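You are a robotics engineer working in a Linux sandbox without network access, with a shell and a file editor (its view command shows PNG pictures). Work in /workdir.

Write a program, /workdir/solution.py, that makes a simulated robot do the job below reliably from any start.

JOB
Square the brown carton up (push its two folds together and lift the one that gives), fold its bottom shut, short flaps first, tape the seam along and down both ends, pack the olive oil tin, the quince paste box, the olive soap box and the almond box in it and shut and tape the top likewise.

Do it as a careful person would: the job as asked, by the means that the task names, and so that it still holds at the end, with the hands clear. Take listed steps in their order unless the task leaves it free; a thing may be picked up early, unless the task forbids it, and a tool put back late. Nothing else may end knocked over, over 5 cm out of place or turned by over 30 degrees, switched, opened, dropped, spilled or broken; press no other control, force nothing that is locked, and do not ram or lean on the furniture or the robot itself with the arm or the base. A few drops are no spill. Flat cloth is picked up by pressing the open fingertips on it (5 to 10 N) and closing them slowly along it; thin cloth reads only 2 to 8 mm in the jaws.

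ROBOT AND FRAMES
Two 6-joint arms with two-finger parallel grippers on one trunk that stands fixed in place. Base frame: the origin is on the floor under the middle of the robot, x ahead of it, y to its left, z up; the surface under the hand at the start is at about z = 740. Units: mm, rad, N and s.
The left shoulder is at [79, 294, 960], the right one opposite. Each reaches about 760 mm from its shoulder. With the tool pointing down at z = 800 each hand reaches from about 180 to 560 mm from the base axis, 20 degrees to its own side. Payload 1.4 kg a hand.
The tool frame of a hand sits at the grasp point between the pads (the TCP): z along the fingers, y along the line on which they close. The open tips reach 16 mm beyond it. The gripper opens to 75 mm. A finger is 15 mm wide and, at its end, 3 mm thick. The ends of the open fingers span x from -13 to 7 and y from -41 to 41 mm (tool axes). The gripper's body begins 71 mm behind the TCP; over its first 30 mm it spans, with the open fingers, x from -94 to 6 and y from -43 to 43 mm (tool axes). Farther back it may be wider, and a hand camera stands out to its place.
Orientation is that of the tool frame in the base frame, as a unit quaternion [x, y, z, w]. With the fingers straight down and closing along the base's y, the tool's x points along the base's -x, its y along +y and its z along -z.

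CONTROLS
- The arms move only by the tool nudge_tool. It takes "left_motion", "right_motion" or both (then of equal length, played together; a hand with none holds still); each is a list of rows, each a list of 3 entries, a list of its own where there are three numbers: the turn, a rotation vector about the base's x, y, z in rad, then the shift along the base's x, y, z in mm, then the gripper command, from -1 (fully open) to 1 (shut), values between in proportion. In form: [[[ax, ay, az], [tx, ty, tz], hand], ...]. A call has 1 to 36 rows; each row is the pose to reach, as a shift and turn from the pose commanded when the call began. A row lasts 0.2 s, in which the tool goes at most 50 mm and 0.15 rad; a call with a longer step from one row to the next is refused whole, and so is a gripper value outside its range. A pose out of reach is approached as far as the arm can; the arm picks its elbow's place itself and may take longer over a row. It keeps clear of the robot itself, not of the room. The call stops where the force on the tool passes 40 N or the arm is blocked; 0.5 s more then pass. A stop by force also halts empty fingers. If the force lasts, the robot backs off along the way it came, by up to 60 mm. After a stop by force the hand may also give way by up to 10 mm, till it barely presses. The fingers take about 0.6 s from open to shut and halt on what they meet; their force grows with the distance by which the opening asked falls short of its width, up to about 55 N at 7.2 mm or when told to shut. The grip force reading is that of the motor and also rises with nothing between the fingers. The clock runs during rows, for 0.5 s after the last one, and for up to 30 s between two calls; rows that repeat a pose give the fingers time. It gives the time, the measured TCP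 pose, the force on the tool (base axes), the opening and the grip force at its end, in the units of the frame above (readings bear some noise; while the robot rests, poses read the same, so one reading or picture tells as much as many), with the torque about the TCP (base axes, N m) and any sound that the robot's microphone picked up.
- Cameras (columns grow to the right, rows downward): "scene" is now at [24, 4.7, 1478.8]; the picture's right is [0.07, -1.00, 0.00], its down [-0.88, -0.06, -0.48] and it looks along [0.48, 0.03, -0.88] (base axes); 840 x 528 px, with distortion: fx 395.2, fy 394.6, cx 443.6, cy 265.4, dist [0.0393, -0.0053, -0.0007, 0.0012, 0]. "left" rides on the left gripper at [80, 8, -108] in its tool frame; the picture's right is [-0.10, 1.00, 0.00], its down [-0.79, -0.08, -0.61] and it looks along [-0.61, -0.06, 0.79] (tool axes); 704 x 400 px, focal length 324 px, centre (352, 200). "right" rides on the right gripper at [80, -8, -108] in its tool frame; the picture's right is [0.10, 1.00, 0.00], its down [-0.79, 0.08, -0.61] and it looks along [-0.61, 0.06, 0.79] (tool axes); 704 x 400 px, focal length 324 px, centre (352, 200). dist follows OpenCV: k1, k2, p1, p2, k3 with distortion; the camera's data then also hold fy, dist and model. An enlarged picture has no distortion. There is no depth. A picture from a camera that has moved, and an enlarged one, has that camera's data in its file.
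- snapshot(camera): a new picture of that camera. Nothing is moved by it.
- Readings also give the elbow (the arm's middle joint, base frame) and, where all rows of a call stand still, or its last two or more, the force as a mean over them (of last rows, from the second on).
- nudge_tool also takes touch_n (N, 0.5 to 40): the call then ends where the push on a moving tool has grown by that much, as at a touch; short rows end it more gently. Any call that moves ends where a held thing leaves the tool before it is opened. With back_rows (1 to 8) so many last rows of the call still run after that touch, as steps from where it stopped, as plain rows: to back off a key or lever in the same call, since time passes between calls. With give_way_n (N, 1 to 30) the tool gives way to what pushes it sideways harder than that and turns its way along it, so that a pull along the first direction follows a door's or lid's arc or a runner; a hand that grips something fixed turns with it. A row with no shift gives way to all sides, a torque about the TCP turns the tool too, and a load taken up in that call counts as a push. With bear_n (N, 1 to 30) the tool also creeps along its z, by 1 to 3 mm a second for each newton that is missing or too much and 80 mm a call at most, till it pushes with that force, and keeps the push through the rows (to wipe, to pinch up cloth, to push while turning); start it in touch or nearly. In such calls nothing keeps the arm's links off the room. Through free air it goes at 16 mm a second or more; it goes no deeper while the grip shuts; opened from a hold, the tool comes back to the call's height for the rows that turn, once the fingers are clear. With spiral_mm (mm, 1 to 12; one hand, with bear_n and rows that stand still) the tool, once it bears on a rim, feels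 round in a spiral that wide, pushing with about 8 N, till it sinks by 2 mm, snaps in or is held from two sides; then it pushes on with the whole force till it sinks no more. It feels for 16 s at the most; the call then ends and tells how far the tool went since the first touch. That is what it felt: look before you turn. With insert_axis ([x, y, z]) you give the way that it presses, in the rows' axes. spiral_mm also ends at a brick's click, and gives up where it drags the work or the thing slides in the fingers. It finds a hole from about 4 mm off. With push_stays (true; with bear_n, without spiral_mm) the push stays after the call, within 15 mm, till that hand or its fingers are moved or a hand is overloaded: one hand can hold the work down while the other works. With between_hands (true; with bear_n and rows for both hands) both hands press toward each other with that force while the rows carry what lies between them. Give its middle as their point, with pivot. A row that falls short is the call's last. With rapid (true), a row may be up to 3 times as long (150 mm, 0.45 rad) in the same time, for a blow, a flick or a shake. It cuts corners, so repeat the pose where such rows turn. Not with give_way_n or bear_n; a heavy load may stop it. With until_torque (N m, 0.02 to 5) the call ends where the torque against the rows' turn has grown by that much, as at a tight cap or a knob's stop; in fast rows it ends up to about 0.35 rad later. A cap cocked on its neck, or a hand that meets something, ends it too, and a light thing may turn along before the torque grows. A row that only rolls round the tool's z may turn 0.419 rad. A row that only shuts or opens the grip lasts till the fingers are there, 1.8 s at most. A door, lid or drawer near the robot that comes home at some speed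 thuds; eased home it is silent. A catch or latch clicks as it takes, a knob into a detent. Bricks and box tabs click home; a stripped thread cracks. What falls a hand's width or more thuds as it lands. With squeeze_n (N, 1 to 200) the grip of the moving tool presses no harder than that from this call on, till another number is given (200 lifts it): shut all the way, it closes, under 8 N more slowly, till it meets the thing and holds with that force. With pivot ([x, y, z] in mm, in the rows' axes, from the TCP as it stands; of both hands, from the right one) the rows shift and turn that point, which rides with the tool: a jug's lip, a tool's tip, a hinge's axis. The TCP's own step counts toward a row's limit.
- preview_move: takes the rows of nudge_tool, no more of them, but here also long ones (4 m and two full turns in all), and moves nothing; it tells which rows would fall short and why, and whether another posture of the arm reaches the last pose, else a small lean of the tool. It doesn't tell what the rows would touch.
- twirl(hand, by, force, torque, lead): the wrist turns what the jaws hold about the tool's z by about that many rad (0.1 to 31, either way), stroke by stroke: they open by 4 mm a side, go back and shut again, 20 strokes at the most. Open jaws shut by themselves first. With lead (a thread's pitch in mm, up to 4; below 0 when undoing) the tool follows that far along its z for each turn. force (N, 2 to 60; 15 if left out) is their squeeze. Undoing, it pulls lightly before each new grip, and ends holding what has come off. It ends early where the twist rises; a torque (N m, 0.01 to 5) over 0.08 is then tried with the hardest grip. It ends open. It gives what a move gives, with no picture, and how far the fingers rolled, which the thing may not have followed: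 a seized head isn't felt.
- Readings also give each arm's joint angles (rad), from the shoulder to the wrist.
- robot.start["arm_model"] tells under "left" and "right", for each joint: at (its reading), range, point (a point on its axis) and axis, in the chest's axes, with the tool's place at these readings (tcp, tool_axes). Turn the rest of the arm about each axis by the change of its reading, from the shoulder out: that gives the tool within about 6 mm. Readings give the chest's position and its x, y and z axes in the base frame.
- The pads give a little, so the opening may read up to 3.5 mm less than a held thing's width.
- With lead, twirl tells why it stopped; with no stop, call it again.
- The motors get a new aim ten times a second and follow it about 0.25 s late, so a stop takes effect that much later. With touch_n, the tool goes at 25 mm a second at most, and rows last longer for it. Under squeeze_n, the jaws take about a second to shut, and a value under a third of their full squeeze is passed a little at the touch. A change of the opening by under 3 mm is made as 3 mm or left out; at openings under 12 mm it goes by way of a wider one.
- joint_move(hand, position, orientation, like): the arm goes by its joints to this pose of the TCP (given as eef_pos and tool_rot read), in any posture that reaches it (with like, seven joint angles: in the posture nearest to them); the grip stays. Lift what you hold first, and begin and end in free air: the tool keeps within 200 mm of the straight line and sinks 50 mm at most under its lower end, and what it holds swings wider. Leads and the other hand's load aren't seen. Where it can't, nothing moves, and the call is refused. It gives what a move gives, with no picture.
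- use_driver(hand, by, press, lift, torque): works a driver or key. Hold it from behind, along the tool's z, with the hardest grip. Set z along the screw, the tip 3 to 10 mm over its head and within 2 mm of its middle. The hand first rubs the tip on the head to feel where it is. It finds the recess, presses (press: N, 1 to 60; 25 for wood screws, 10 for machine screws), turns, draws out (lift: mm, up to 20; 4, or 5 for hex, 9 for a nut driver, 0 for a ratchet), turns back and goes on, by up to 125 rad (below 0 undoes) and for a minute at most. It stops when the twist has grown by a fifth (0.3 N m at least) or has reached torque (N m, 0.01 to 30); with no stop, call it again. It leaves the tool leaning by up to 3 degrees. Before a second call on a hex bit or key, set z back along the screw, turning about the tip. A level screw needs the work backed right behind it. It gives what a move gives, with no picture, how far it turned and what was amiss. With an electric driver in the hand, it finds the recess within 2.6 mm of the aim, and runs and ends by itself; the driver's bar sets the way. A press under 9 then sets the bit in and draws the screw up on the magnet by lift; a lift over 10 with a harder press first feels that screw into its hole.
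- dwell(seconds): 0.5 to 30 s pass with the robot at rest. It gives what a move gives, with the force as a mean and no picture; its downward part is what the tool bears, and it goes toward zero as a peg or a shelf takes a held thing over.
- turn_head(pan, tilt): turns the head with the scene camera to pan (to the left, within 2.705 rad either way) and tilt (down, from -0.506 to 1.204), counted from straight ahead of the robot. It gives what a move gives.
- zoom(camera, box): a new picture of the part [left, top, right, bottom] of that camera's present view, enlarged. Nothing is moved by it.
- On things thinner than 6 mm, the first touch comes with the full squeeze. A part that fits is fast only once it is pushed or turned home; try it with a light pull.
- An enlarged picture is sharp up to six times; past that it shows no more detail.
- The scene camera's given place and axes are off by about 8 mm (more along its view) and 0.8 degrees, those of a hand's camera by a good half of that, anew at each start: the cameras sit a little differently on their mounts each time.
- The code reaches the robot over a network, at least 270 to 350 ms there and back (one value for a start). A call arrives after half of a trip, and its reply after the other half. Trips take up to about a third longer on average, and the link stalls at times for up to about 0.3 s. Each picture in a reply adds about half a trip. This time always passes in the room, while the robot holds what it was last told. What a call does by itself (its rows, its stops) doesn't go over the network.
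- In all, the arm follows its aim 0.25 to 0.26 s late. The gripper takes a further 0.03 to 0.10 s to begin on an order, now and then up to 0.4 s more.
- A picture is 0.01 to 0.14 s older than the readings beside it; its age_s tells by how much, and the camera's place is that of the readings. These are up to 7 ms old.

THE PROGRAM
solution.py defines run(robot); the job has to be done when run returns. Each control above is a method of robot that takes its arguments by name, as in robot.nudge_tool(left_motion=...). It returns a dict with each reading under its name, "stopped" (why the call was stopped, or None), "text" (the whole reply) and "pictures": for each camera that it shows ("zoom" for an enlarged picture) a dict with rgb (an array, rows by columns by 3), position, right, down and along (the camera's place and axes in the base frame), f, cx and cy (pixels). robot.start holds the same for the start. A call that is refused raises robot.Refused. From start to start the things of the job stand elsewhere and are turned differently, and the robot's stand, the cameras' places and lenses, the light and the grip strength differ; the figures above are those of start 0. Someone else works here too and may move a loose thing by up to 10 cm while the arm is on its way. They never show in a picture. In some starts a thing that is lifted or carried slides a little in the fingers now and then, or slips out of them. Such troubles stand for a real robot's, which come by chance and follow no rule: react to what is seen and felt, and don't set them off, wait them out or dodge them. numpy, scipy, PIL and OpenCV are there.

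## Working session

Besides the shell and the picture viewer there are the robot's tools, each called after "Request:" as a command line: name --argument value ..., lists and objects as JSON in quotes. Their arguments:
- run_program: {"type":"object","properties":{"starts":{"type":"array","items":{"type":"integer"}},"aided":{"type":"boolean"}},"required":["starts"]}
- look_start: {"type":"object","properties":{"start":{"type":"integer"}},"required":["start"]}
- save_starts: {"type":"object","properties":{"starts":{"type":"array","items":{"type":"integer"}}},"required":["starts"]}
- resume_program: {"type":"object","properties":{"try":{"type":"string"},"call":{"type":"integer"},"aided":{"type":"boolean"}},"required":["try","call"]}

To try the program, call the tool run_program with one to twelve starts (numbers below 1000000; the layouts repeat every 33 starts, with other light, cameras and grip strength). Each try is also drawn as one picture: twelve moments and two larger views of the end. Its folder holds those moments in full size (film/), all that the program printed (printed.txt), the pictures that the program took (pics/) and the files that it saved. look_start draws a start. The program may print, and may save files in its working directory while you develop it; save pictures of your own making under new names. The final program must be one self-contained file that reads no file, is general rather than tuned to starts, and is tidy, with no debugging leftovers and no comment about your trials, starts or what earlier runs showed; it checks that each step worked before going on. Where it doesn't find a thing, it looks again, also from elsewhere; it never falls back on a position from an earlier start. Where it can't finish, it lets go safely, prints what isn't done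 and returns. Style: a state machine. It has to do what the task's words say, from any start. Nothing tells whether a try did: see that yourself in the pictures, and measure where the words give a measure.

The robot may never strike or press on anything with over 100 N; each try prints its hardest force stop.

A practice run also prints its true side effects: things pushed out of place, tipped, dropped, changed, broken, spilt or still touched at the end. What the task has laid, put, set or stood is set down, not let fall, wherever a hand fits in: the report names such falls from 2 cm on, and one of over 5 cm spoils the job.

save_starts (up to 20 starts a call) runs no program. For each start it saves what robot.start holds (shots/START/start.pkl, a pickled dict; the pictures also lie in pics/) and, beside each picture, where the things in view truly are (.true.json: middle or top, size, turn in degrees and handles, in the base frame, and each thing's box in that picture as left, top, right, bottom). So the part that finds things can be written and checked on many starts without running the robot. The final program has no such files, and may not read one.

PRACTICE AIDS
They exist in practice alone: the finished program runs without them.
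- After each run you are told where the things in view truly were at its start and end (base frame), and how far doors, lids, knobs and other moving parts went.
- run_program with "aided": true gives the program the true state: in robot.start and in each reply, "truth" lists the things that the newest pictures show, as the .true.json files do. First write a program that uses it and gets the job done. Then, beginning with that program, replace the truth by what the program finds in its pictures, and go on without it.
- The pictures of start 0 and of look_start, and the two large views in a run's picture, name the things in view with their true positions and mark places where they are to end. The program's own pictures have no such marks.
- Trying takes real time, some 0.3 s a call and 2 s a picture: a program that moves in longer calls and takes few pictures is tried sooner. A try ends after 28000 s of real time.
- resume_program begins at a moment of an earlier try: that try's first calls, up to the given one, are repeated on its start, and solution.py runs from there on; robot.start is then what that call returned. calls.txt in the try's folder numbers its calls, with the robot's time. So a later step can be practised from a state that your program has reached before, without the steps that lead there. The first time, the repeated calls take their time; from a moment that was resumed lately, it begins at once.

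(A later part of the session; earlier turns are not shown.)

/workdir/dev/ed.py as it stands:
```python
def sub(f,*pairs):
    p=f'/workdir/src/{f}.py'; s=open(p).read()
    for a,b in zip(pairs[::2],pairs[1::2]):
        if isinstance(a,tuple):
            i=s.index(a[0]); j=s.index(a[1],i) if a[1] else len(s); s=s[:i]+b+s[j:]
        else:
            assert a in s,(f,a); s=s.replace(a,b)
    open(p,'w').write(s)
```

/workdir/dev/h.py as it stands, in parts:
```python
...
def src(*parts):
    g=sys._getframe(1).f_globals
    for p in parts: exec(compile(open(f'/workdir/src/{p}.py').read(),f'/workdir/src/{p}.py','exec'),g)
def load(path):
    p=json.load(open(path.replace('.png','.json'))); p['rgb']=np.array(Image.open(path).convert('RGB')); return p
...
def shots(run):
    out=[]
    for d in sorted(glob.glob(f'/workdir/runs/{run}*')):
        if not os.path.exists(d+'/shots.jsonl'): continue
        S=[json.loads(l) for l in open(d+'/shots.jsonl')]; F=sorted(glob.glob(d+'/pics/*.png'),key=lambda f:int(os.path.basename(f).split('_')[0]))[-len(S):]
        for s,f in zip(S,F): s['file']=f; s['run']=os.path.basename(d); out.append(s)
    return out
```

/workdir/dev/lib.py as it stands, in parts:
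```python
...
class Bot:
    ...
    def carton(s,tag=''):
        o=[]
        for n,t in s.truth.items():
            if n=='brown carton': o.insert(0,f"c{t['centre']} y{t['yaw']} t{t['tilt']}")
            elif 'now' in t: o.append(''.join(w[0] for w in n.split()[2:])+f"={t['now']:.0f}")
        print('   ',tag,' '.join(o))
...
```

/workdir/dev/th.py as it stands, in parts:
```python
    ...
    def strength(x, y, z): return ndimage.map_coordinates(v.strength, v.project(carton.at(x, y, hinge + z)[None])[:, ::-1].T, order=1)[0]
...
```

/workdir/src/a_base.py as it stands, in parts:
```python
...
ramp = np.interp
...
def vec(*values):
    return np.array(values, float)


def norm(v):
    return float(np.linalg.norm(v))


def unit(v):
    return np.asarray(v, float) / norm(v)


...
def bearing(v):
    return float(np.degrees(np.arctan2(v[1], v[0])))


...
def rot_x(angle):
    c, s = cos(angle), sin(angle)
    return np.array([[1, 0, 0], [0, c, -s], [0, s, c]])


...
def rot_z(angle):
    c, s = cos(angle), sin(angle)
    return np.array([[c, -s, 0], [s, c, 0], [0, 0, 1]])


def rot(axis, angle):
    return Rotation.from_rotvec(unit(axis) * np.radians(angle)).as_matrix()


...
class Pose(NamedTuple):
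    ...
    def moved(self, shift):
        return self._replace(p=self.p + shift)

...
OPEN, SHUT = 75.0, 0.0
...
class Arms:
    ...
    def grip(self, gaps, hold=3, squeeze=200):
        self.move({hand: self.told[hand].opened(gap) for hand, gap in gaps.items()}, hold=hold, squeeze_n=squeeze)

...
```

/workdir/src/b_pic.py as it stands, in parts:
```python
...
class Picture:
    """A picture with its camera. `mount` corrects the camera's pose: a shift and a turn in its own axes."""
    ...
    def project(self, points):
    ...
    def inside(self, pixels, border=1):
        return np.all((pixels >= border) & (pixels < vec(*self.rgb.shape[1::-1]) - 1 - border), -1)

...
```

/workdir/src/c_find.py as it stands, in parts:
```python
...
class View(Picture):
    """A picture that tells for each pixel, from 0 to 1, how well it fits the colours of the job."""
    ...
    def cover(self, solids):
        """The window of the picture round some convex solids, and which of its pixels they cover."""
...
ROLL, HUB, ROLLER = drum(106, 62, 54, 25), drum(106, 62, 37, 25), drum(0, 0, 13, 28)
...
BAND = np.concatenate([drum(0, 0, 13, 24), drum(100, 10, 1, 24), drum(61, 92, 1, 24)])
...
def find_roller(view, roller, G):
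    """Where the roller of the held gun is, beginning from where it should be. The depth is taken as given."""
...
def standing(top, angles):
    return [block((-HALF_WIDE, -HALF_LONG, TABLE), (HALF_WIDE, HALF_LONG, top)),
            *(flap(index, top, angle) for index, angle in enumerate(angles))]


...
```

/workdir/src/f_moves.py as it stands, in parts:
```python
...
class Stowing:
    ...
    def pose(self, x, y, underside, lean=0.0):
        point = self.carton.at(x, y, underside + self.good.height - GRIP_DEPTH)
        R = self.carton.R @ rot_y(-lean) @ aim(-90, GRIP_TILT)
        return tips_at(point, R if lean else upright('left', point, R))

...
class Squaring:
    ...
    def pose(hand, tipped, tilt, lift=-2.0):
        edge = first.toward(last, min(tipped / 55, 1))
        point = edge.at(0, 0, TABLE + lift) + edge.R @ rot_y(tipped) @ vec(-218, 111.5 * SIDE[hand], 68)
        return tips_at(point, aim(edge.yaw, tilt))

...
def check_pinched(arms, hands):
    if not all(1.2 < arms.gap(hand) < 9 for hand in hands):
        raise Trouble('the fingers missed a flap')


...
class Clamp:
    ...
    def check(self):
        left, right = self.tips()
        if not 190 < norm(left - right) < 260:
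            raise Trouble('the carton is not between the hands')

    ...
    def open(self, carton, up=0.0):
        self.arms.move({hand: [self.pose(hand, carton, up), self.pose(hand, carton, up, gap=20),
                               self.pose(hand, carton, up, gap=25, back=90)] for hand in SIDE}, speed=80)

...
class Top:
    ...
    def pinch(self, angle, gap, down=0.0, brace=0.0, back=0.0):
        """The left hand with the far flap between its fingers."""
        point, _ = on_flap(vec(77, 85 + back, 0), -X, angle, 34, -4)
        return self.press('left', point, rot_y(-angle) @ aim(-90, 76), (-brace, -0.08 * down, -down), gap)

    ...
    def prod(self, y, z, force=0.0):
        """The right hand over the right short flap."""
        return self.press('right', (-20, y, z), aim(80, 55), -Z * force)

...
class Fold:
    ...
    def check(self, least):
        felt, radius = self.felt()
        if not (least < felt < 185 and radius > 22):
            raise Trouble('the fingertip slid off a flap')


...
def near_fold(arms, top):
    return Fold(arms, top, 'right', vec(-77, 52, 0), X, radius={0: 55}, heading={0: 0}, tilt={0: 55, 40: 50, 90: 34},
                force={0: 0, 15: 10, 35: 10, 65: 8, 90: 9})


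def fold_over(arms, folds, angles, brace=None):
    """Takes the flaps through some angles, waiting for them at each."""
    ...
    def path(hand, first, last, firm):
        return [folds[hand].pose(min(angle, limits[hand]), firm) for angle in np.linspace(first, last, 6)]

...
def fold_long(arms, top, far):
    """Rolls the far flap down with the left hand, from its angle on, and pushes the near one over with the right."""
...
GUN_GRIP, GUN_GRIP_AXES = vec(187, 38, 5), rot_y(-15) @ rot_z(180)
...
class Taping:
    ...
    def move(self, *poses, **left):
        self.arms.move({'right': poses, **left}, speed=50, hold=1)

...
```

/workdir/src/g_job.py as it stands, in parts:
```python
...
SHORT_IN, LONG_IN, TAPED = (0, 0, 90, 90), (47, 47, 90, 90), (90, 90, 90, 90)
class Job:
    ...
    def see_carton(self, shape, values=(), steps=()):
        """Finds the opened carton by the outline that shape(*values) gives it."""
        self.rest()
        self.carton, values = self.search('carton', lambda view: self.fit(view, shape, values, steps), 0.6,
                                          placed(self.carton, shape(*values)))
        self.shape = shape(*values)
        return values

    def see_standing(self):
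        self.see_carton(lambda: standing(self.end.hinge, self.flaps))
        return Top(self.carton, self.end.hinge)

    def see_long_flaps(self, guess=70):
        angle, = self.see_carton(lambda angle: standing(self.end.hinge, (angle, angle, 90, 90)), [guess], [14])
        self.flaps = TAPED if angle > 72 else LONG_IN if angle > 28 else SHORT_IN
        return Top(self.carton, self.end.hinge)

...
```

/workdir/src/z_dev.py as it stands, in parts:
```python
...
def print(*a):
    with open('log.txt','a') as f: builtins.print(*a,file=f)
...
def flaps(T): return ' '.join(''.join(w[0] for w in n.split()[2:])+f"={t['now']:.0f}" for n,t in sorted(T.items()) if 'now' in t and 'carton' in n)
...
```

```bash
cd /workdir/dev; python3 - <<'E'
from ed import sub
sub('f_moves',('def fold_long(arms, top, far):','# ---------------------------------------------------------------------------------------------- taping'),'''def fold_far(arms, top, start):
    """Rolls the far flap down with the left hand, from the angle at which it stands, and keeps hold of it."""
    clear = 90 * (start > 0)
    arms.move({'left': top.pinch(start, 50), 'right': top.prod(-62, 20 + clear)}, speed=80, hold=1)
    arms.grip({'left': SHUT}, hold=4, squeeze=40)
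    check_pinched(arms, ['left'])
    arms.move({'left': top.pinch(start, SHUT, 7), 'right': top.prod(-62, clear - 12, 2)}, speed=80, hold=1)
    arms.move({'left': [top.pinch(angle, SHUT, 7) for angle in np.linspace(start, 84, 8)] + [top.pinch(84, SHUT, 8)]},
              speed=80, turn=29, hold=1)
    arms.move({'right': top.prod(-70, max(clear, 60))})


def fold_near(arms, top, most):
    """Pushes the near flap over with the right hand. The left one holds the carton against that, with a force at most."""
    def brace(angle):
        return top.pinch(ramp(angle, [52, 76], [84, 55]), SHUT, ramp(angle, [52, 76], [7, 5]),
                         most * ramp(angle, [0, 15, 30, 65, 100], [0, 1, 1, 0.7, 0.1]))

    near = near_fold(arms, top)
    way = [near.pose(0, 0, off, up).moved(top.carton.R @ Y * y) for off, y, up in ((0, -115, 90), (50, -75, 80), (35, -35, 20))]
    arms.move({'right': way + [near.pose(0, 0, 25)]}, hold=1)
    arms.move({'left': [brace(angle) for angle in (0, 5, 10)], 'right': [near.pose(angle, 1) for angle in (0, 5, 10)]}, speed=60)
    fold_over(arms, [near], (18, 28, 40, 52, 64, 76, 88), brace)
    arms.move({'left': brace(100), 'right': near.pose(100, 1)}, speed=60, hold=10)
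    near.check(75)
    arms.move({'left': top.pinch(46, SHUT, 1), 'right': [near.pose(90), near.pose(60, off=5), near.pose(45, off=55)]}, speed=100)
    arms.move({'left': top.pinch(46, 30)}, hold=3, squeeze_n=200)
    arms.move({'left': top.pinch(46, 30, back=60)})


''')
sub('g_job',"""    short_limits: dict
""","""    short_limits: dict
    brace: float
""","{'left': 152, 'right': 152}, Place","{'left': 152, 'right': 152}, 8.5, Place","{'left': 152, 'right': 108}, Place","{'left': 152, 'right': 108}, 6.0, Place",
"SHORT_IN, LONG_IN, TAPED = (0, 0, 90, 90), (47, 47, 90, 90), (90, 90, 90, 90)","SHORT_IN, FAR_IN, LONG_IN, TAPED = (0, 0, 90, 90), (0, 47, 90, 90), (47, 47, 90, 90), (90, 90, 90, 90)",
"""        top = self.see_long_flaps(15)
        far = self.flaps[1]
""","""        top, far = self.see_standing(), self.flaps[1]
""","""            fold_long(self.arms, top, far)
""","""            fold_far(self.arms, top, far)
            self.flaps = FAR_IN
            fold_near(self.arms, top, self.end.brace)
""","""    def see_long_flaps(self, guess=70):
        angle, = self.see_carton(lambda angle: standing(self.end.hinge, (angle, angle, 90, 90)), [guess], [14])
        self.flaps = TAPED if angle > 72 else LONG_IN if angle > 28 else SHORT_IN
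""","""    def see_long_flaps(self):
        angle, = self.see_carton(lambda angle: standing(self.end.hinge, (angle, angle, 90, 90)), [70], [14])
        self.flaps = TAPED if angle > 72 else LONG_IN
""")
E
cd /workdir; ./lg 156_start63 12; ./lg 156_start70 40 | tail -24; cat dev/ttrace.py; cat tl
```

```text
== 156_start63
[112] fold_long | [486 -82 8] g0.91 [1] rbf=92 
[133] take_gun | [487 -81 7] g0.86 
[144] take_gun | [427 -74 56] g0.88 fbf=52
[153] take_gun
[153] tape | roller off [21.4 32.7 24.9] slope 103 tilt 87 | [427 -74 56] g0.89 [51.2] bbf=48 fbf=52 ftf=-0 lbf=95 rbf=92 rtf=-0 | >> 170 heard: snap |!! tape: the roller did not get onto the flaps
[184] tape | roller off [-68.4 12 27.3] slope 85 tilt 73 | [157 -107 22] err [111.1 61 5.5] g0.78 [91] t62 bbf=53 btf=-0 bw=92 rbf=91 rw=88 BAD
[187] lay_gun | >> 192 right hand OOR(row 1: joint 6 at its end ; short by 0.0 mm
[197] take_gun | [156 -106 22] err [111.7 59.2 4.4] g0.74 t62 rbf=91 rw=88 BAD | >> 202 left hand OOR(row 2: the arm would meet the robot's body; short by 6.0 mm |!! take_gun: the carton is not between the hands
[210] take_gun | [164 -108 26] err [101.3 72.4 6 ] g0.65 t64 rbf=91 rw=90 BAD | >> 212 left hand OOR(row 22: the arm would meet the robot's body; short by 17.0 mm |!! take_gun: the carton is not between the hands
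[223] take_gun | [113 64 0] err [119.3 -5.2 -0.2] g0.70 t56 lbf=94 ltf=7 lw=87 BAD | >> 228 right hand OOR(row 1: the arm would meet the robot's body; short by 9.0 mm |!! take_gun: the carton is not between the hands
[234] take_gun | [116 66 0] err [122.3 -6.1 0.9] g0.74 t51 lbf=94 ltf=7 lw=87 BAD | >> 239 right hand OOR(row 1: the arm would meet the robot's body; short by 9.0 mm |!! take_gun: the carton is not between the hands
[246] take_gun | [130 57 -9] err [115.1 -36.2 -3.6] g0.70 t58 lbf=94 ltf=7 lw=87 BAD | >> 248 right hand OOR(row 19: the arm would meet the robot's body; short by 6.0 mm |!! take_gun: the carton is not between the hands | >> 266 right hand OOR(row 17: joint 4 at its end ; short by 16.0 mm |!! ValueError: troubles
[83] fetch | flat [466 -209 4] g0.96
[93] fetch | flat [475 -185 0] g0.96
[95] square
[109] stand | [469 -92 2] g0.97 [83.8] t0 rbf=-0  | >> 114 right hand OOR(row 3: the arm would meet the robot's body; short by 7.0 mm
[125] start_short | [473 -89 8] g0.88 rbf=-1 
[134] fold_short | [472 -89 8] g0.82 rbf=38 
[148] fold_long | [474 -90 7] g0.89 [2.8] 
[169] take_gun | [478 -88 4] g0.87 
[181] take_gun | [430 -69 55] g0.89 
[192] take_gun
[192] tape | roller off [-21.2 2.3 1.6] slope 86 tilt 82 | [430 -69 55] g0.89 [50.8] bbf=47 fbf=50 lbf=95 rbf=92 |!! tape: the roller did not get onto the flaps | >> 222 heard: snap
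[223] tape | roller off [-2.6 2.6 18 ] slope 85 tilt 82 | [386 -26 56] g0.93 [98] bbf=90 fbf=90 rbf=92 
[226] lay_gun
[236] take_gun | [386 -26 56] g0.94 
[248] take_gun | [427 -71 54] g0.95 
[259] take_gun
[259] tape | roller off [-2.6 -0.7 3.3] slope 86 tilt 89 | [427 -71 54] g0.95 [98] bbf=90 fbf=90 lbf=95 rbf=92  |!! tape: the roller did not get onto the flaps | >> 288 heard: snap
[289] tape | roller off [1.2 2.4 12.2] slope 85 tilt 90 | [388 -38 54] g0.92 [79.2] bbf=90 fbf=90 rbf=92 
[292] lay_gun
[302] take_gun | [388 -38 54] g0.95 
[314] take_gun | [428 -72 55] g0.95 
[325] take_gun
[325] tape | roller off [1.5 1.2 1.8] slope 86 tilt 89 | [428 -72 55] g0.95 [98] bbf=90 fbf=90 lbf=95 rbf=92  | >> 344 heard: snap, rip, rip stopped in row 11 (left hand): the force on the tool passed its limit at 40 N  |!! tape: stopped in row 11 (left hand): the force on the tool p | >> 348 heard: snap
[351] tape | roller off [-0 2.8 10.3] slope 85 tilt 89 | [402 -50 55] g0.94 [84] bbf=90 fbf=90 rbf=92  | >> 366 heard: snap |!! tape: the tape did not take on the right end |Stopped in the state "tape" Not done: taping the bottom, taping the top, packing the olive oil tin, packing the quince paste box, packing the olive so
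_mv=Taping.move
def _m(s,*p,**k):
    _mv(s,*p,**k); snd=re.findall(r'\b(?:rip|snap)\b',s.arms.reply['text']); ex=''
    if s.roller()[1]>TY:
        rb=s.arms.robot; rb.zoom(camera='scene',box=rb.job.eyes.box); c=true_carton(rb.truth); g=rb.truth.get('green tape gun')
        if c: ex=f"C {s.top.carton.local(c.at(0,0,0))[:2].round()} {c.yaw-s.top.carton.yaw:.0f} t{rb.truth['brown carton']['tilt']}"
    print('  T',s.arms.robot.n,s.roller().round(),(s.arms.force('right')@s.top.carton.R).round(),'L',(s.top.carton.local(s.arms.pose('left').tips)-Z*s.top.z).round(),(s.arms.force('left')@s.top.carton.R).round(),ex,*snd)
Taping.move=_m
TY=50
#!/bin/bash
# tl run [n]: taping log
for d in /workdir/runs/$1*; do echo "== $(basename $d)"; grep -v -E 'heard: [a-z, ]*$' $d/log.txt | tail -${2:-60} | cut -c1-170 | sed 's/  */ /g; s/\. / /g; s/\.\]/]/g; s/\[ /[/g'; done
```

```bash
cd /workdir; TR=1 ./dv check_tape 156_start70 192; cat dev/ttrace.py >> solution.py; echo "TY=-500" >> solution.py; python3 -m py_compile solution.py; ls runs/156_start70/state_19*
```

```text
runs/156_start70/state_192.pkl
```

Request:
resume_program --try "156_start70" --call 192 --aided true

```text
start 70: the program ran to its end; ended at 560 s after 46 calls; force stops 0; side effects: parcel gun is still touched; picture: runs/158_start70/film.png
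truly, at the start (base frame, mm): brown carton middle [379.0, -308.0, 742.0], turned -71.0 degrees; olive oil tin middle [398.0, -88.0, 759.0], turned 80.0 degrees; brown carton inside top [337.0, -322.0, 818.0], turned -71.0 degrees; quince paste box middle [445.0, 65.0, 756.0], turned -12.0 degrees; olive soap box middle [560.0, 125.0, 755.0], turned -59.0 degrees; almond box middle [325.0, 64.0, 759.0], turned -83.0 degrees; brown carton left wall middle [368.0, -274.0, 748.0], turned to 2.0 degrees (shut 90.0, open 0.0); brown carton left bottom flap middle [287.0, -301.0, 748.0], turned to 0.0 degrees (shut 90.0, open 0.0); brown carton front bottom flap middle [295.0, -336.0, 742.0], turned to 0.0 degrees (shut 90.0, open 0.0); brown carton left top flap middle [448.0, -247.0, 748.0], turned to 0.0 degrees (shut 90.0, open 0.0); brown carton front top flap middle [463.0, -279.0, 742.0], turned to 0.0 degrees (shut 90.0, open 0.0); brown carton back wall middle [427.0, -450.0, 751.0], turned to 178.0 degrees (shut 90.0, open 0.0); brown carton back bottom flap middle [343.0, -478.0, 751.0], turned to 0.0 degrees (shut 90.0, open 0.0); brown carton back top flap middle [511.0, -421.0, 751.0], turned to 0.0 degrees (shut 90.0, open 0.0); spindle block middle [400.0, 688.0, 755.0], turned -90.0 degrees; leaflet middle [748.0, -312.0, 873.0], turned -103.0 degrees
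truly, at the end (base frame, mm): brown carton middle [343.0, -96.0, 866.0], turned -35.0 degrees; olive oil tin middle [302.0, 251.0, 759.0], turned 89.0 degrees; brown carton inside top [387.0, -33.0, 911.0], turned -35.0 degrees; quince paste box middle [400.0, 249.0, 756.0], turned -90.0 degrees; olive soap box middle [669.0, 249.0, 755.0], turned -45.0 degrees; almond box middle [504.0, 224.0, 759.0], turned -1.0 degrees; green tape gun middle [611.0, -196.0, 1140.0], turned -109.0 degrees; spindle block middle [400.0, 688.0, 755.0], turned -90.0 degrees; brown carton right bottom flap middle [451.0, -76.0, 912.0], turned to 92.0 degrees (shut 90.0, open 0.0); brown carton right wall middle [481.0, -99.0, 866.0], turned to 87.4 degrees (shut 90.0, open 0.0); steel press disc middle [560.0, 696.0, 806.0], turned 0.0 degrees; brown carton back bottom flap middle [414.0, -5.0, 917.0], turned to 90.3 degrees (shut 90.0, open 0.0); brown carton front bottom flap middle [365.0, -64.0, 917.0], turned to 90.4 degrees (shut 90.0, open 0.0); woven press mat middle [560.0, 748.0, 806.0], turned 0.0 degrees; leaflet middle [754.0, -294.0, 873.0], turned -102.0 degrees; brown carton back wall middle [436.0, 26.0, 866.0], turned to 92.6 degrees (shut 90.0, open 0.0)
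truly, parts that move: brown carton left wall turns from 90 (shut) to 0 (open) degrees: 2 at the start, 2 to 135 on the way, 87.4 at the end; brown carton left bottom flap turns from 90 (shut) to 0 (open) degrees: 0 at the start, -2 to 162 on the way, 94.6 at the end; brown carton front bottom flap turns from 90 (shut) to 0 (open) degrees: 0 at the start, -0.6 to 90.4 on the way, 90.4 at the end; brown carton left top flap turns from 90 (shut) to 0 (open) degrees: 0 at the start, 0 to 0.3 on the way, 0.3 at the end; brown carton front top flap turns from 90 (shut) to 0 (open) degrees: 0 at the start, -0.4 to 4.5 on the way, -0.1 at the end; brown carton back wall turns from 90 (shut) to 0 (open) degrees: 178 at the start, 45 to 178 on the way, 92.6 at the end; brown carton back bottom flap turns from 90 (shut) to 0 (open) degrees: 0 at the start, -0.9 to 90.4 on the way, 90.3 at the end; brown carton back top flap turns from 90 (shut) to 0 (open) degrees: 0 at the start, -1.1 to 2.6 on the way, 2.6 at the end
```

```bash
cd /workdir; ./tl 158 30; ./sh 158 3 420 196-240
```

```text
== 158_start70
[192 t0] survey
[192 t0] tape
 roller off [-20.2 1.7 2.5] slope 86 tilt 82
 roller err [2.5 3.9 -14 ] across [1.3 8.9 -9.5]
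 carton [430 -69 55] err [1.9 -2.5 0.4] g0.89 [52.9] t90 bbf=47 bw=93 fbf=50 lbf=95 rbf=92 
 T 206 [-5 -138 -54] [2 -4 -4] L [-1 42 3] [0 -1 16] C [3 3] -0 t90
 T 208 [-3 -141 -48] [-2 2 -6] L [-1 42 3] [-1 -0 16] C [3 3] -0 t90
 T 210 [-4 -118 -50] [2 -5 -4] L [-1 40 4] [-0 2 15] C [3 3] -0 t90
 T 212 [-3 -120 -55] [-0 -6 -5] L [-1 40 4] [-1 2 15] C [3 3] -0 t90 rip
 T 214 [-4 -120 -25] [1 -8 -4] L [-1 40 4] [-0 2 17] C [3 3] -0 t90 rip
 T 216 [-8 -49 2] [1 -1 -3] L [-1 40 4] [-0 2 16] C [3 3] -0 t90 rip
 T 218 [-3 -128 27] [0 -0 -6] L [0 22 4] [1 -7 11] C [6 -18] 1 t90
 T 220 [-5 -96 26] [2 -1 -4] L [0 22 4] [0 -6 12] C [6 -18] 1 t90
 T 222 [-3 -98 32] [-3 3 -8] L [0 22 4] [0 -6 12] C [6 -18] 1 t90
 T 224 [-17 -82 -1] [-0 -1 1] L [0 22 4] [1 -6 11] C [6 -18] 1 t90
 T 226 [-7 -86 22] [0 -1 -4] L [0 22 4] [-0 -5 11] C [6 -18] 1 t90
 T 228 [-0 -90 40] [-2 1 -5] L [0 22 4] [0 -4 11] C [6 -18] 1 t90
 T 230 [-2 -89 35] [1 -3 -2] L [0 22 4] [1 -4 11] C [6 -18] 1 t90
 T 232 [-15 -70 -1] [-2 -1 0] L [0 22 4] [0 -5 11] C [6 -18] 1 t90
tape: the roller did not get onto the flaps
 ^^^^^^^^^^^^^^^^^^^^^^^^^^^^
ValueError: troubles
```

View /workdir/m.png

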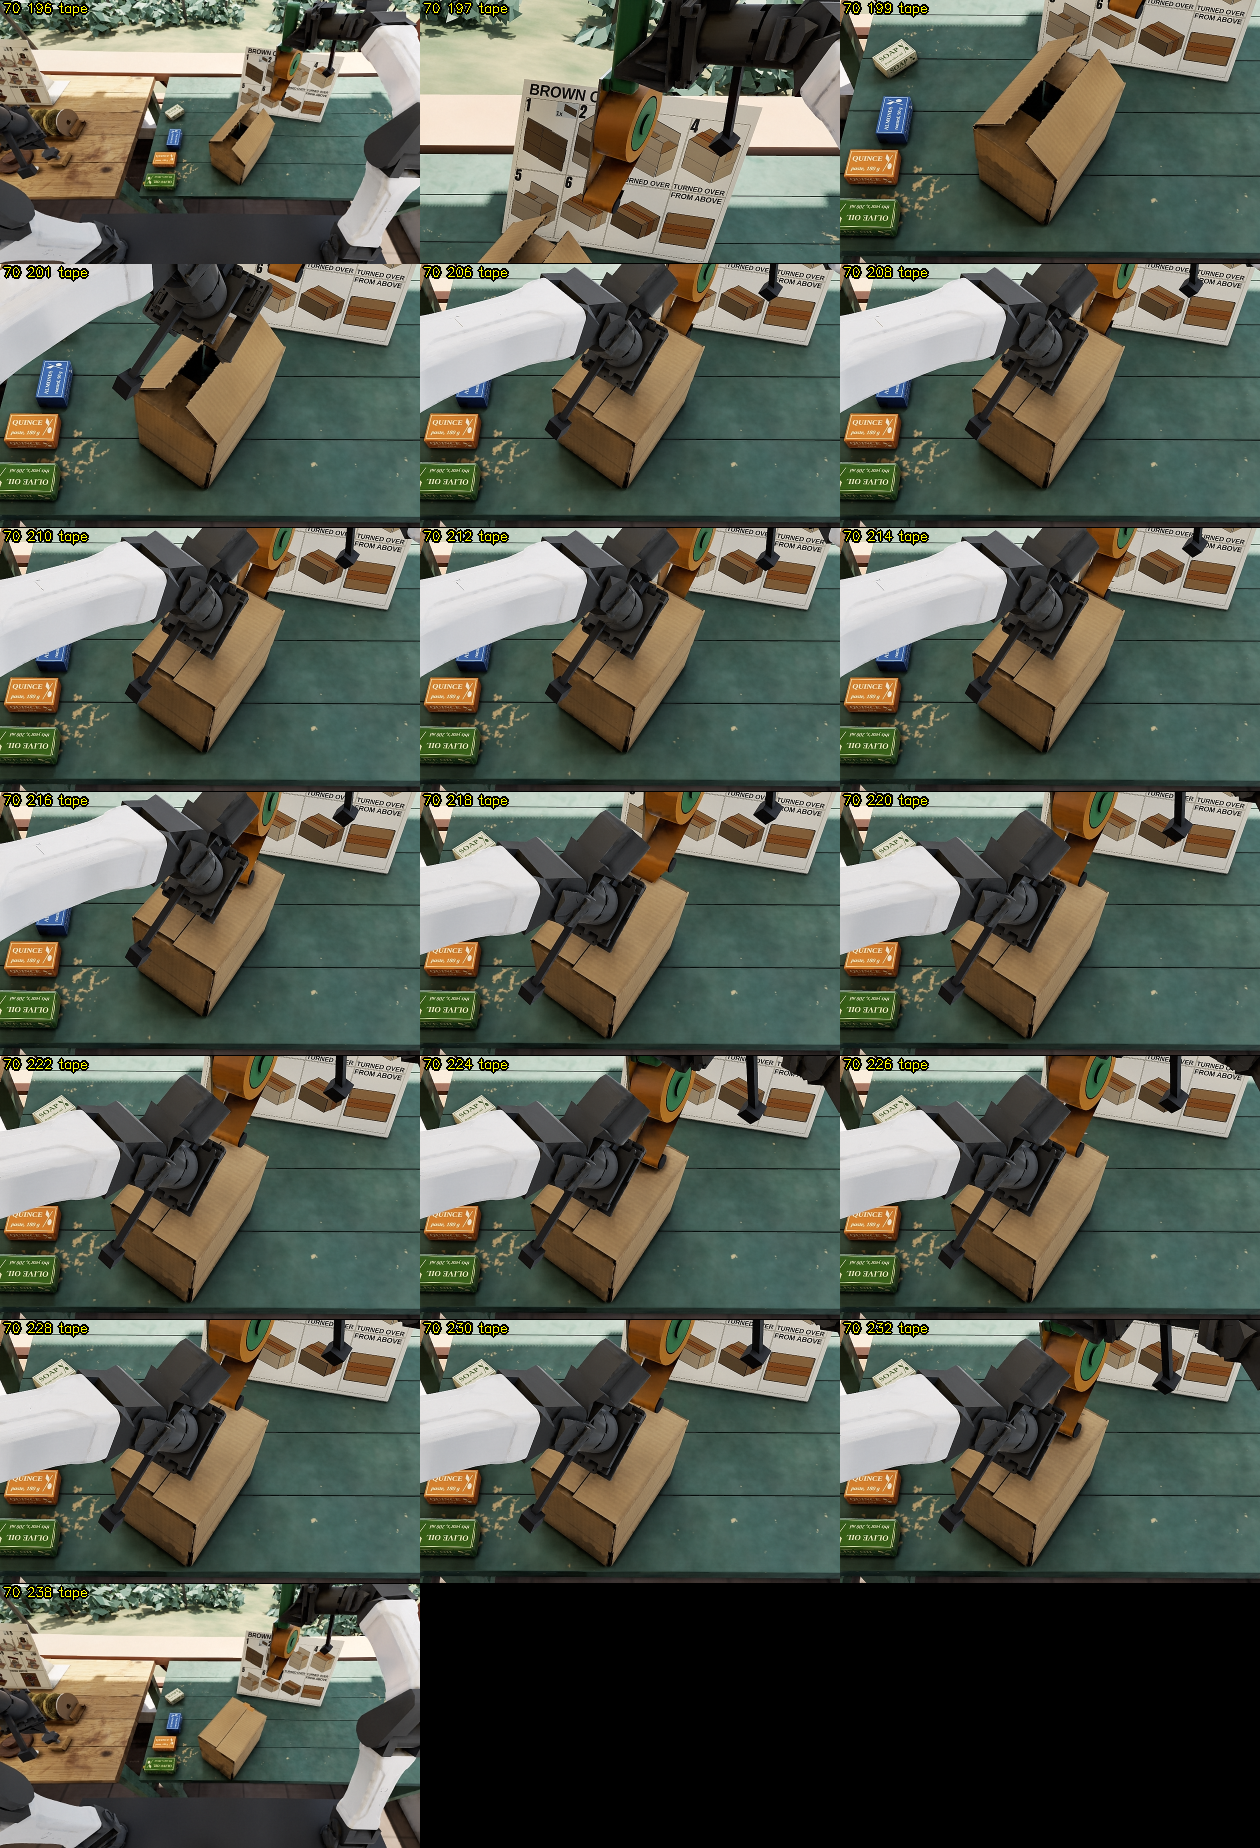

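```bash
cd /workdir; cat dev/t_roller.py; grep -h -A1 'roller off' runs/15[0-6]*/log.txt | grep -v '^--' | paste - - | sed 's/  */ /g' | cut -c1-140 | tail -70
```

```text
from h import *
src('a_base','b_pic','c_find','d_eyes','e_plan','f_moves')
ims=[]
for r in sys.argv[1:]:
  for s in shots(r):
    p,R=map(np.array,s['poses']['right']); G=R@GUN_GRIP_AXES.T; roller=p-G@GUN_GRIP
    if s['tag']!='tape' or 'zoom' not in s['file'] or G[2,0]<0.9: continue
    v=View(load(s['file']),np.array(s['mount']),np.array(s['white'])); g,est=find_roller(v,roller,G)
    t=s['truth'].get('green tape gun'); im=v.rgb.copy(); e=''
    if t:
        psi=bearing(G[:,2])+90; u=rot_z(psi)@X; d=vec(*t['handles'][0])-t['centre']; al=bearing((d@u,d[2]))+8.7
        G2=rot(u,90-t['tilt'])@rot_z(psi-90)@rot_x(al)@np.roll(np.eye(3),1,0); true=vec(*t['centre'])-G2@vec(137,55,0)
        C=rot_z(s['carton'][2]); ray=unit(true-v.eye); e=est-true; e=f'felt{(roller-true)@C} est{e@C} across{(e-ray*(e@ray))@C}'
        for P in (ROLL,BAND): cv2.polylines(im,[cv2.convexHull(v.project(true+P@G2.T).astype(np.int32))],True,(0,0,255),1)
    for P in (BAND,): cv2.polylines(im,[cv2.convexHull(v.project(est+P@G.T).astype(np.int32))],True,(255,0,0),1)
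    print(s['run'],s['n'],round(g,2),e); c=v.project(roller+G@vec(60,30,0)).astype(int); sl=np.s_[max(0,c[1]-170):c[1]+170,max(0,c[0]-170):c[0]+170]
    ims.append(label(im[sl],s['run'])); 
    if len(sys.argv)<4: ims.append((v.strength[sl]*255).clip(0,255).astype(np.uint8))
save(ims,4)
 roller off [-10.5 -4.6 0.8] slope 86 tilt 86	 roller err [1.4 1.2 0.1] across [ 1.5 0.7 -0.4]
 roller off [-11.2 -3.4 1.3] slope 86 tilt 86	 roller err [ 1.8 -0. -0.3] across [1.7 0.4 0. ]
 roller off [-14.9 6.1 -7.7] slope 89 tilt 87	 roller err [-2.4 -2.1 -1.6] across [-2.7 -0.6 -0.1]
 roller off [-3.1 5.4 -3.2] slope 88 tilt 90	 roller err [-2.7 -1.8 -2.3] across [-3.3 -0.4 -0.8]
 roller off [21.4 32.7 24.9] slope 103 tilt 87	 roller err [ 24.5 -24.2 -21.2] across [16.2 1.8 3.5]
 roller off [-68.4 12. 27.3] slope 85 tilt 73	 roller err [ -0. -29.5 -27.3] across [-4.1 0.4 -1.1]
 roller off [-25.8 17.9 -8.7] slope 93 tilt 82	 roller err [ -0.1 -11.3 -7.6] across [-2.9 -2.1 1.3]
 roller off [-18.8 18.1 -4.1] slope 93 tilt 83	 roller err [ 3.4 -8.7 -10.6] across [-0.1 0.4 -0.4]
 roller off [25.8 11.4 -6. ] slope 88 tilt 91	 roller err [-0.2 2. 0.7] across [ 0.2 0.7 -0.6]
 roller off [-4.9 -8.3 -1.6] slope 85 tilt 89	 roller err [0.1 5.3 3.4] across [ 1.2 0.9 -0.7]
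 roller off [ 3. 7.8 -6.7] slope 84 tilt 90	 roller err [-0.2 0.5 -1.4] across [-0.3 0.9 -1. ]
 roller off [-2.9 10.3 -3.6] slope 83 tilt 89	 roller err [ 1.5 -2.8 -4.7] across [ 0.6 1.1 -1. ]
 roller off [ 1. 10.2 -5. ] slope 84 tilt 89	 roller err [ 1.1 -1.8 -3.6] across [ 0.5 1. -0.9]
 roller off [ 2.1 8.4 -10.7] slope 84 tilt 90	 roller err [1.4 2.2 0.1] across [ 1.7 1.2 -0.9]
 roller off [ 4.5 -9.4 -3.6] slope 85 tilt 92	 roller err [-1.6 7.2 6.8] across [0.4 0.1 0.1]
 roller off [-1.1 -6.7 -1.6] slope 85 tilt 90	 roller err [-2.9 2.8 4. ] across [-1.7 -0.8 0.2]
 roller off [ 3.4 5.6 -9. ] slope 84 tilt 91	 roller err [-2.3 0.9 3.2] across [-1.5 -1.4 0.8]
 roller off [ 1.7 8.5 -7.6] slope 84 tilt 91	 roller err [-1.7 -0.8 0.3] across [-1.7 -0.9 0.3]
 roller off [ 1.3 6.4 -11.3] slope 83 tilt 91	 roller err [-3.7 0.7 3.7] across [-2.8 -1.9 0.9]
 roller off [-12.4 -8.6 1.4] slope 86 tilt 84	 roller err [-3.9 1.7 1.9] across [-3.4 -0.6 -0.2]
 roller off [-19.1 -11.1 -17.1] slope 85 tilt 84	 roller err [-2.4 11.2 10. ] across [ 0.6 1.1 -0.8]
 roller off [-12.5 -9.2 -2.4] slope 84 tilt 86	 roller err [-2.5 2.7 4.7] across [-1.5 -1.3 1. ]
 roller off [-21.2 2.3 1.6] slope 86 tilt 82	 roller err [ 3.4 3.4 -13.4] across [ 2.2 8.5 -8.8]
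 roller off [-2.6 2.6 18. ] slope 85 tilt 82	 roller err [ -3.1 2.9 -25.8] across [ -5.8 13.2 -16.8]
 roller off [-2.6 -0.7 3.3] slope 86 tilt 89	 roller err [-0.8 4.5 -8.5] across [-1.3 6.1 -7. ]
 roller off [ 1.2 2.4 12.2] slope 85 tilt 90	 roller err [ 0.7 -6.9 -6.6] across [-1.3 0. -0.4]
 roller off [1.5 1.2 1.8] slope 86 tilt 89	 roller err [-0.6 5.9 -9.3] across [-0.9 7.2 -8.2]
 roller off [-0. 2.8 10.3] slope 85 tilt 89	 roller err [ -2.5 5.9 -20.7] across [ -4.3 12.1 -15. ]
 roller off [ -3.8 -15.2 1.6] slope 83 tilt 89	 roller err [-5.1 5.5 5.7] across [-3.3 -0.8 -0.1]
 roller off [ 8.2 -15.8 1.1] slope 83 tilt 92	 roller err [-6. 6.6 8.1] across [-3.1 -1.1 -0. ]
 roller off [-11.8 -1.5 -5.9] slope 86 tilt 88	 roller err [0.9 3. 0.8] across [ 1.4 1.2 -0.9]
 roller off [ 5.7 -1.8 -5.4] slope 86 tilt 93	 roller err [-4.6 4.1 3.7] across [-3. -0.2 -0.9]
 roller off [-15.8 -7.8 -11.5] slope 86 tilt 86	 roller err [-3.9 7.5 5.9] across [-2.1 0.3 -0.8]
```

```bash
cd /workdir/dev; python3 t_roller.py 156_start70 2>&1 | cut -c1-150
```

```text
156_start70 197 0.89 felt[21.2 -2.3 -1.6] est[  3.4   3.4 -13.4] across[ 2.2  8.5 -8.8]
156_start70 199 0.89 felt[21.  -2.  -2.3] est[ 0.2 -5.3 -5.6] across[-1.3  0.3 -0.8]
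156_start70 201 0.89 felt[21.4 -1.  -1.8] est[ 0.3 -4.5 -5.2] across[-1.1  0.5 -0.9]
156_start70 224 0.82 felt[19.5 -3.2 -2.4] est[ -3.9   6.9 -22.1] across[ -5.5  13.1 -16.7]
156_start70 226 0.84 felt[21.6 -2.7 -1.6] est[ 0.7 -6.1 -5.3] across[-0.9 -0.1 -0.2]
156_start70 264 0.87 felt[ 2.6  0.7 -3.3] est[-0.8  4.5 -8.5] across[-1.3  6.1 -7. ]
156_start70 266 0.94 felt[ 3.8  0.6 -4.6] est[ 1.8 -1.7 -2.7] across[ 1.1  0.8 -0.5]
156_start70 268 0.94 felt[ 3.  -1.1 -4.6] est[ 1.3 -3.1 -3. ] across[ 0.3  0.2 -0.1]
156_start70 290 0.88 felt[ 1.2 -2.2 -3.9] est[-1.7 -3.4 -3.4] across[-2.6 -0.2 -0.6]
156_start70 292 0.9 felt[ 2.9 -1.  -4. ] est[  0.5   6.1 -12.4] across[-0.4  8.9 -9.9]
156_start70 330 0.87 felt[-1.5 -1.2 -1.8] est[-0.6  5.9 -9.3] across[-0.9  7.2 -8.2]
156_start70 332 0.93 felt[-3.6 -1.8 -1.5] est[-1.2 -1.1 -1.5] across[-1.5  0.  -0.5]
156_start70 334 0.93 felt[-3.6 -1.6 -2.1] est[-1.1 -1.1 -1.9] across[-1.5  0.2 -0.7]
156_start70 352 0.83 felt[-2.5 -2.8  2.7] est[ -2.4  12.8 -14.9] across[ -2.4  12.7 -15. ]
156_start70 354 0.98 felt[-3.8 -1.3  2.8] est[0.5 2.  0.4] across[ 0.9  0.8 -0.6]
156_start70 356 0.97 felt[-4.  -1.6  3. ] est[-0.   1.4  0.8] across[ 0.3  0.2 -0.2]
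```

View /workdir/m.png

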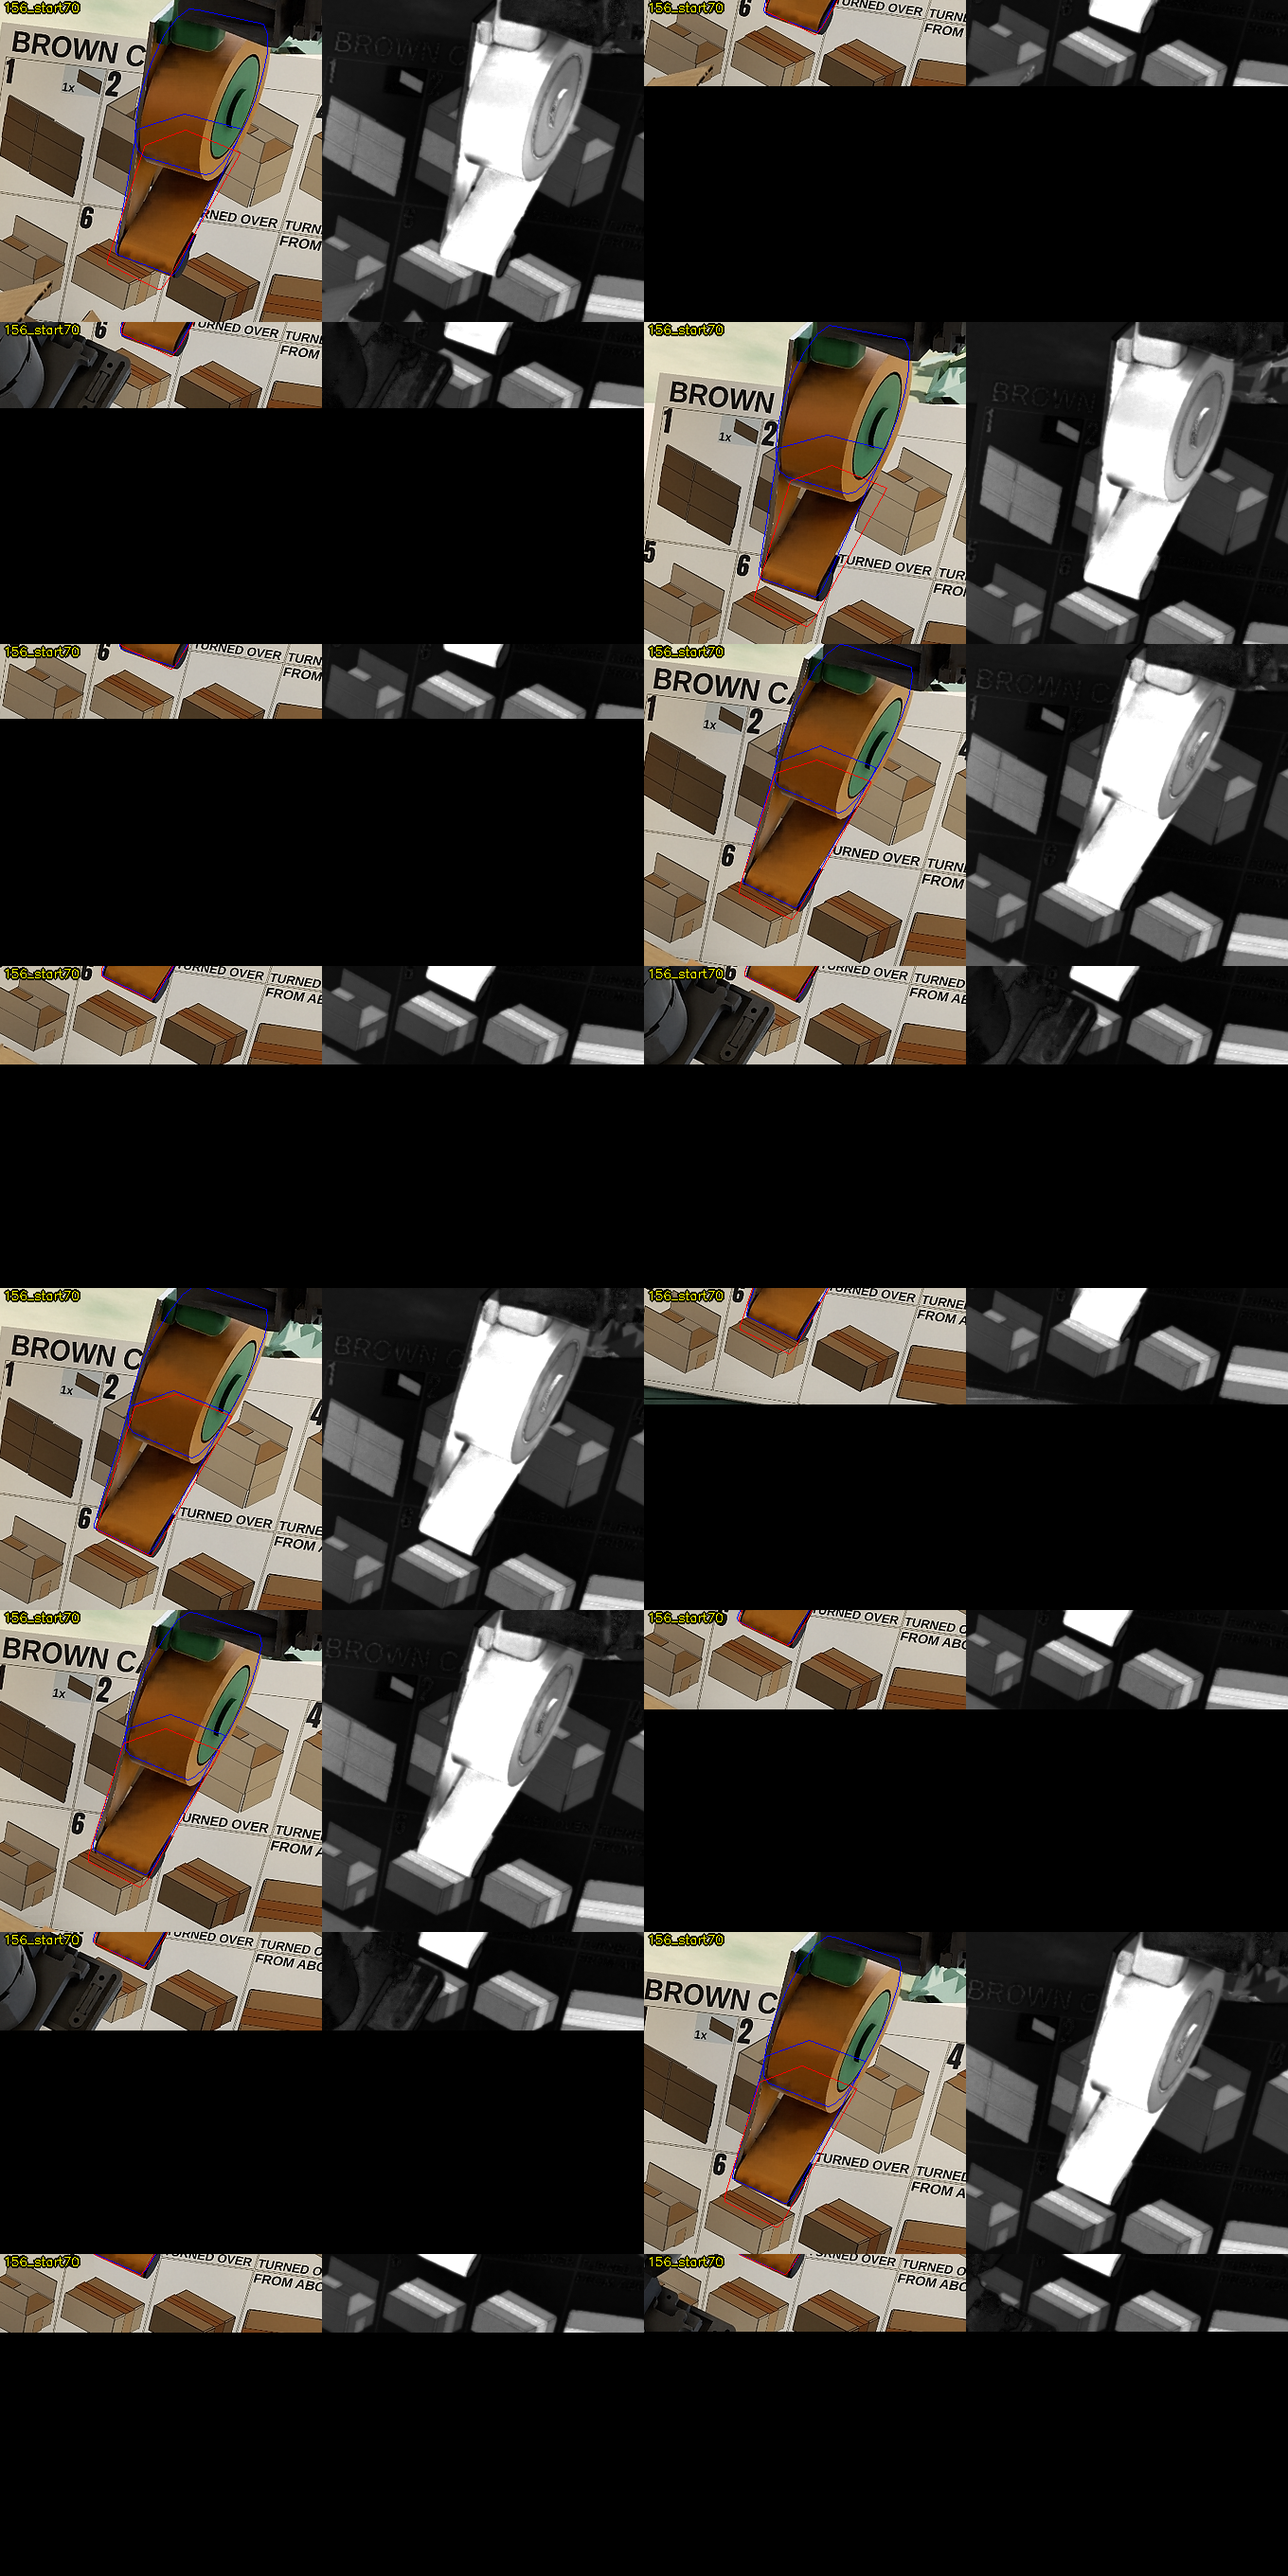

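```bash
cd /workdir/dev; cat > t_roller2.py <<'E'
from h import *
import pickle
src('a_base','b_pic','c_find','d_eyes','e_plan','f_moves')
if not os.path.exists('rollers.pkl') or 'new' in sys.argv:
  D=[]
  for r in sorted(glob.glob('/workdir/runs/1[2-9]*')):
    S=shots(os.path.basename(r)); last=-9
    for s in S:
        p,R=map(np.array,s['poses']['right']); G=R@GUN_GRIP_AXES.T; roller=p-G@GUN_GRIP
        t=s['truth'].get('green tape gun')
        if s['tag']!='tape' or 'zoom' not in s['file'] or G[2,0]<0.9 or not t or not t.get('handles'): continue
        pic=Picture(load(s['file']),np.array(s['mount']))
        if not pic.inside(pic.project(roller+ROLL@G.T),10).all() or not pic.inside(pic.project(roller[None]),30).all(): continue
        psi=bearing(G[:,2])+90; u=rot_z(psi)@X; d=vec(*t['handles'][0])-t['centre']; al=bearing((d@u,d[2]))+8.7
        G2=rot(u,90-t['tilt'])@rot_z(psi-90)@rot_x(al)@np.roll(np.eye(3),1,0); true=vec(*t['centre'])-G2@vec(137,55,0)
        D.append((s['run'],s['n'],s['file'],s['mount'],s['white'],roller,G,true,G2,s['carton']))
  pickle.dump(D,open('rollers.pkl','wb'))
D=pickle.load(open('rollers.pkl','rb')); E=[]
for run,n,f,mount,white,roller,G,true,G2,c in D:
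    v=View(load(f),np.array(mount),np.array(white)); g,est,*more=find_roller(v,roller,G)
    C=rot_z(c[2]); ray=unit(true-v.eye); e=est-true; a=(e-ray*(e@ray))@C; E.append(a)
    w,m=v.cover([true+BAND@G2.T]); st=np.percentile(v.strength[w][m>0],[25,50,75])
    if norm(a)>4.5 or g<0.7 or 'all' in sys.argv: print(run,n,round(g,2),a,'st',st.round(2).tolist(),*more)
print(len(E),np.mean(E,0),np.std(E,0))
E
time python3 t_roller2.py
```

```text
120_start34 298 0.83 [-13.2  25.  -21.4] st [0.68, 0.85, 1.07]
120_start34 302 0.84 [  2.1  38.6 -21.5] st [0.52, 0.75, 1.07]
120_start34 304 0.84 [  4.2  40.  -21.3] st [0.45, 0.85, 1.1]
120_start34 306 0.83 [  1.4  38.  -22. ] st [0.41, 0.75, 1.11]
120_start34 308 0.35 [-19.3  40.4 -26.3] st [0.05, 0.08, 0.17]
120_start34 310 0.3 [-17.   41.  -25.6] st [0.05, 0.08, 0.15]
120_start34 318 0.86 [  6.   22.5 -14.1] st [0.69, 0.96, 1.16]
120_start34 320 0.85 [  0.4  27.8 -20.7] st [0.76, 1.01, 1.21]
120_start34 322 0.86 [  0.2  20.6 -15.3] st [0.74, 0.99, 1.19]
120_start34 324 0.84 [ -1.3  28.6 -21.6] st [0.71, 0.96, 1.18]
120_start34 326 0.83 [ -1.5  26.2 -19.9] st [0.68, 0.93, 1.14]
120_start34 328 0.8 [ -3.5  31.5 -24.3] st [0.53, 0.82, 1.14]
120_start34 330 0.8 [ -3.9  34.4 -26.7] st [0.35, 0.88, 1.16]
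123_start35 176 0.86 [  2.  -15.9  15.9] st [0.62, 1.06, 1.25]
124_start41 487 0.87 [-4.7 -1.1 -0.6] st [0.77, 1.1, 1.22]
124_start41 627 0.86 [-4.9 -2.3  0.3] st [0.75, 1.1, 1.22]
124_start46 172 0.86 [  1.5 -35.   33. ] st [0.07, 0.8, 1.28]
124_start46 224 0.87 [  2.2 -35.1  34.3] st [0.07, 0.69, 1.34]
124_start47 214 0.89 [  4.3 -26.3  24.6] st [0.69, 1.04, 1.32]
130_start53 157 0.86 [ -2.9   8.9 -10.5] st [0.87, 1.19, 1.32]
130_start55 152 0.88 [-1.4  2.6 -3.4] st [0.8, 1.08, 1.36]
130_start56 218 0.86 [ 1.5  3.7 -3.9] st [0.75, 1.09, 1.25]
156_start63 156 0.82 [16.2  1.8  3.5] st [0.53, 0.86, 1.24]
156_start63 185 0.9 [-4.9  0.5 -1.3] st [0.63, 1.04, 1.34]
156_start70 197 0.89 [ 2.2  8.5 -8.8] st [0.74, 1.06, 1.31]
156_start70 224 0.82 [ -5.5  13.1 -16.7] st [0.75, 1.06, 1.33]
156_start70 264 0.87 [-1.3  6.1 -7. ] st [0.81, 1.16, 1.38]
156_start70 330 0.87 [-0.9  7.2 -8.2] st [0.8, 1.16, 1.39]
156_start70 352 0.83 [ -2.4  12.7 -15. ] st [0.79, 1.14, 1.39]
158_start70 197 0.88 [ 1.3  8.9 -9.5] st [0.73, 1.1, 1.32]
110 [-1.   3.4 -2.5] [ 3.8 12.3  9.4]
real	0m25.047s
user	0m23.766s
sys	0m0.469s
```

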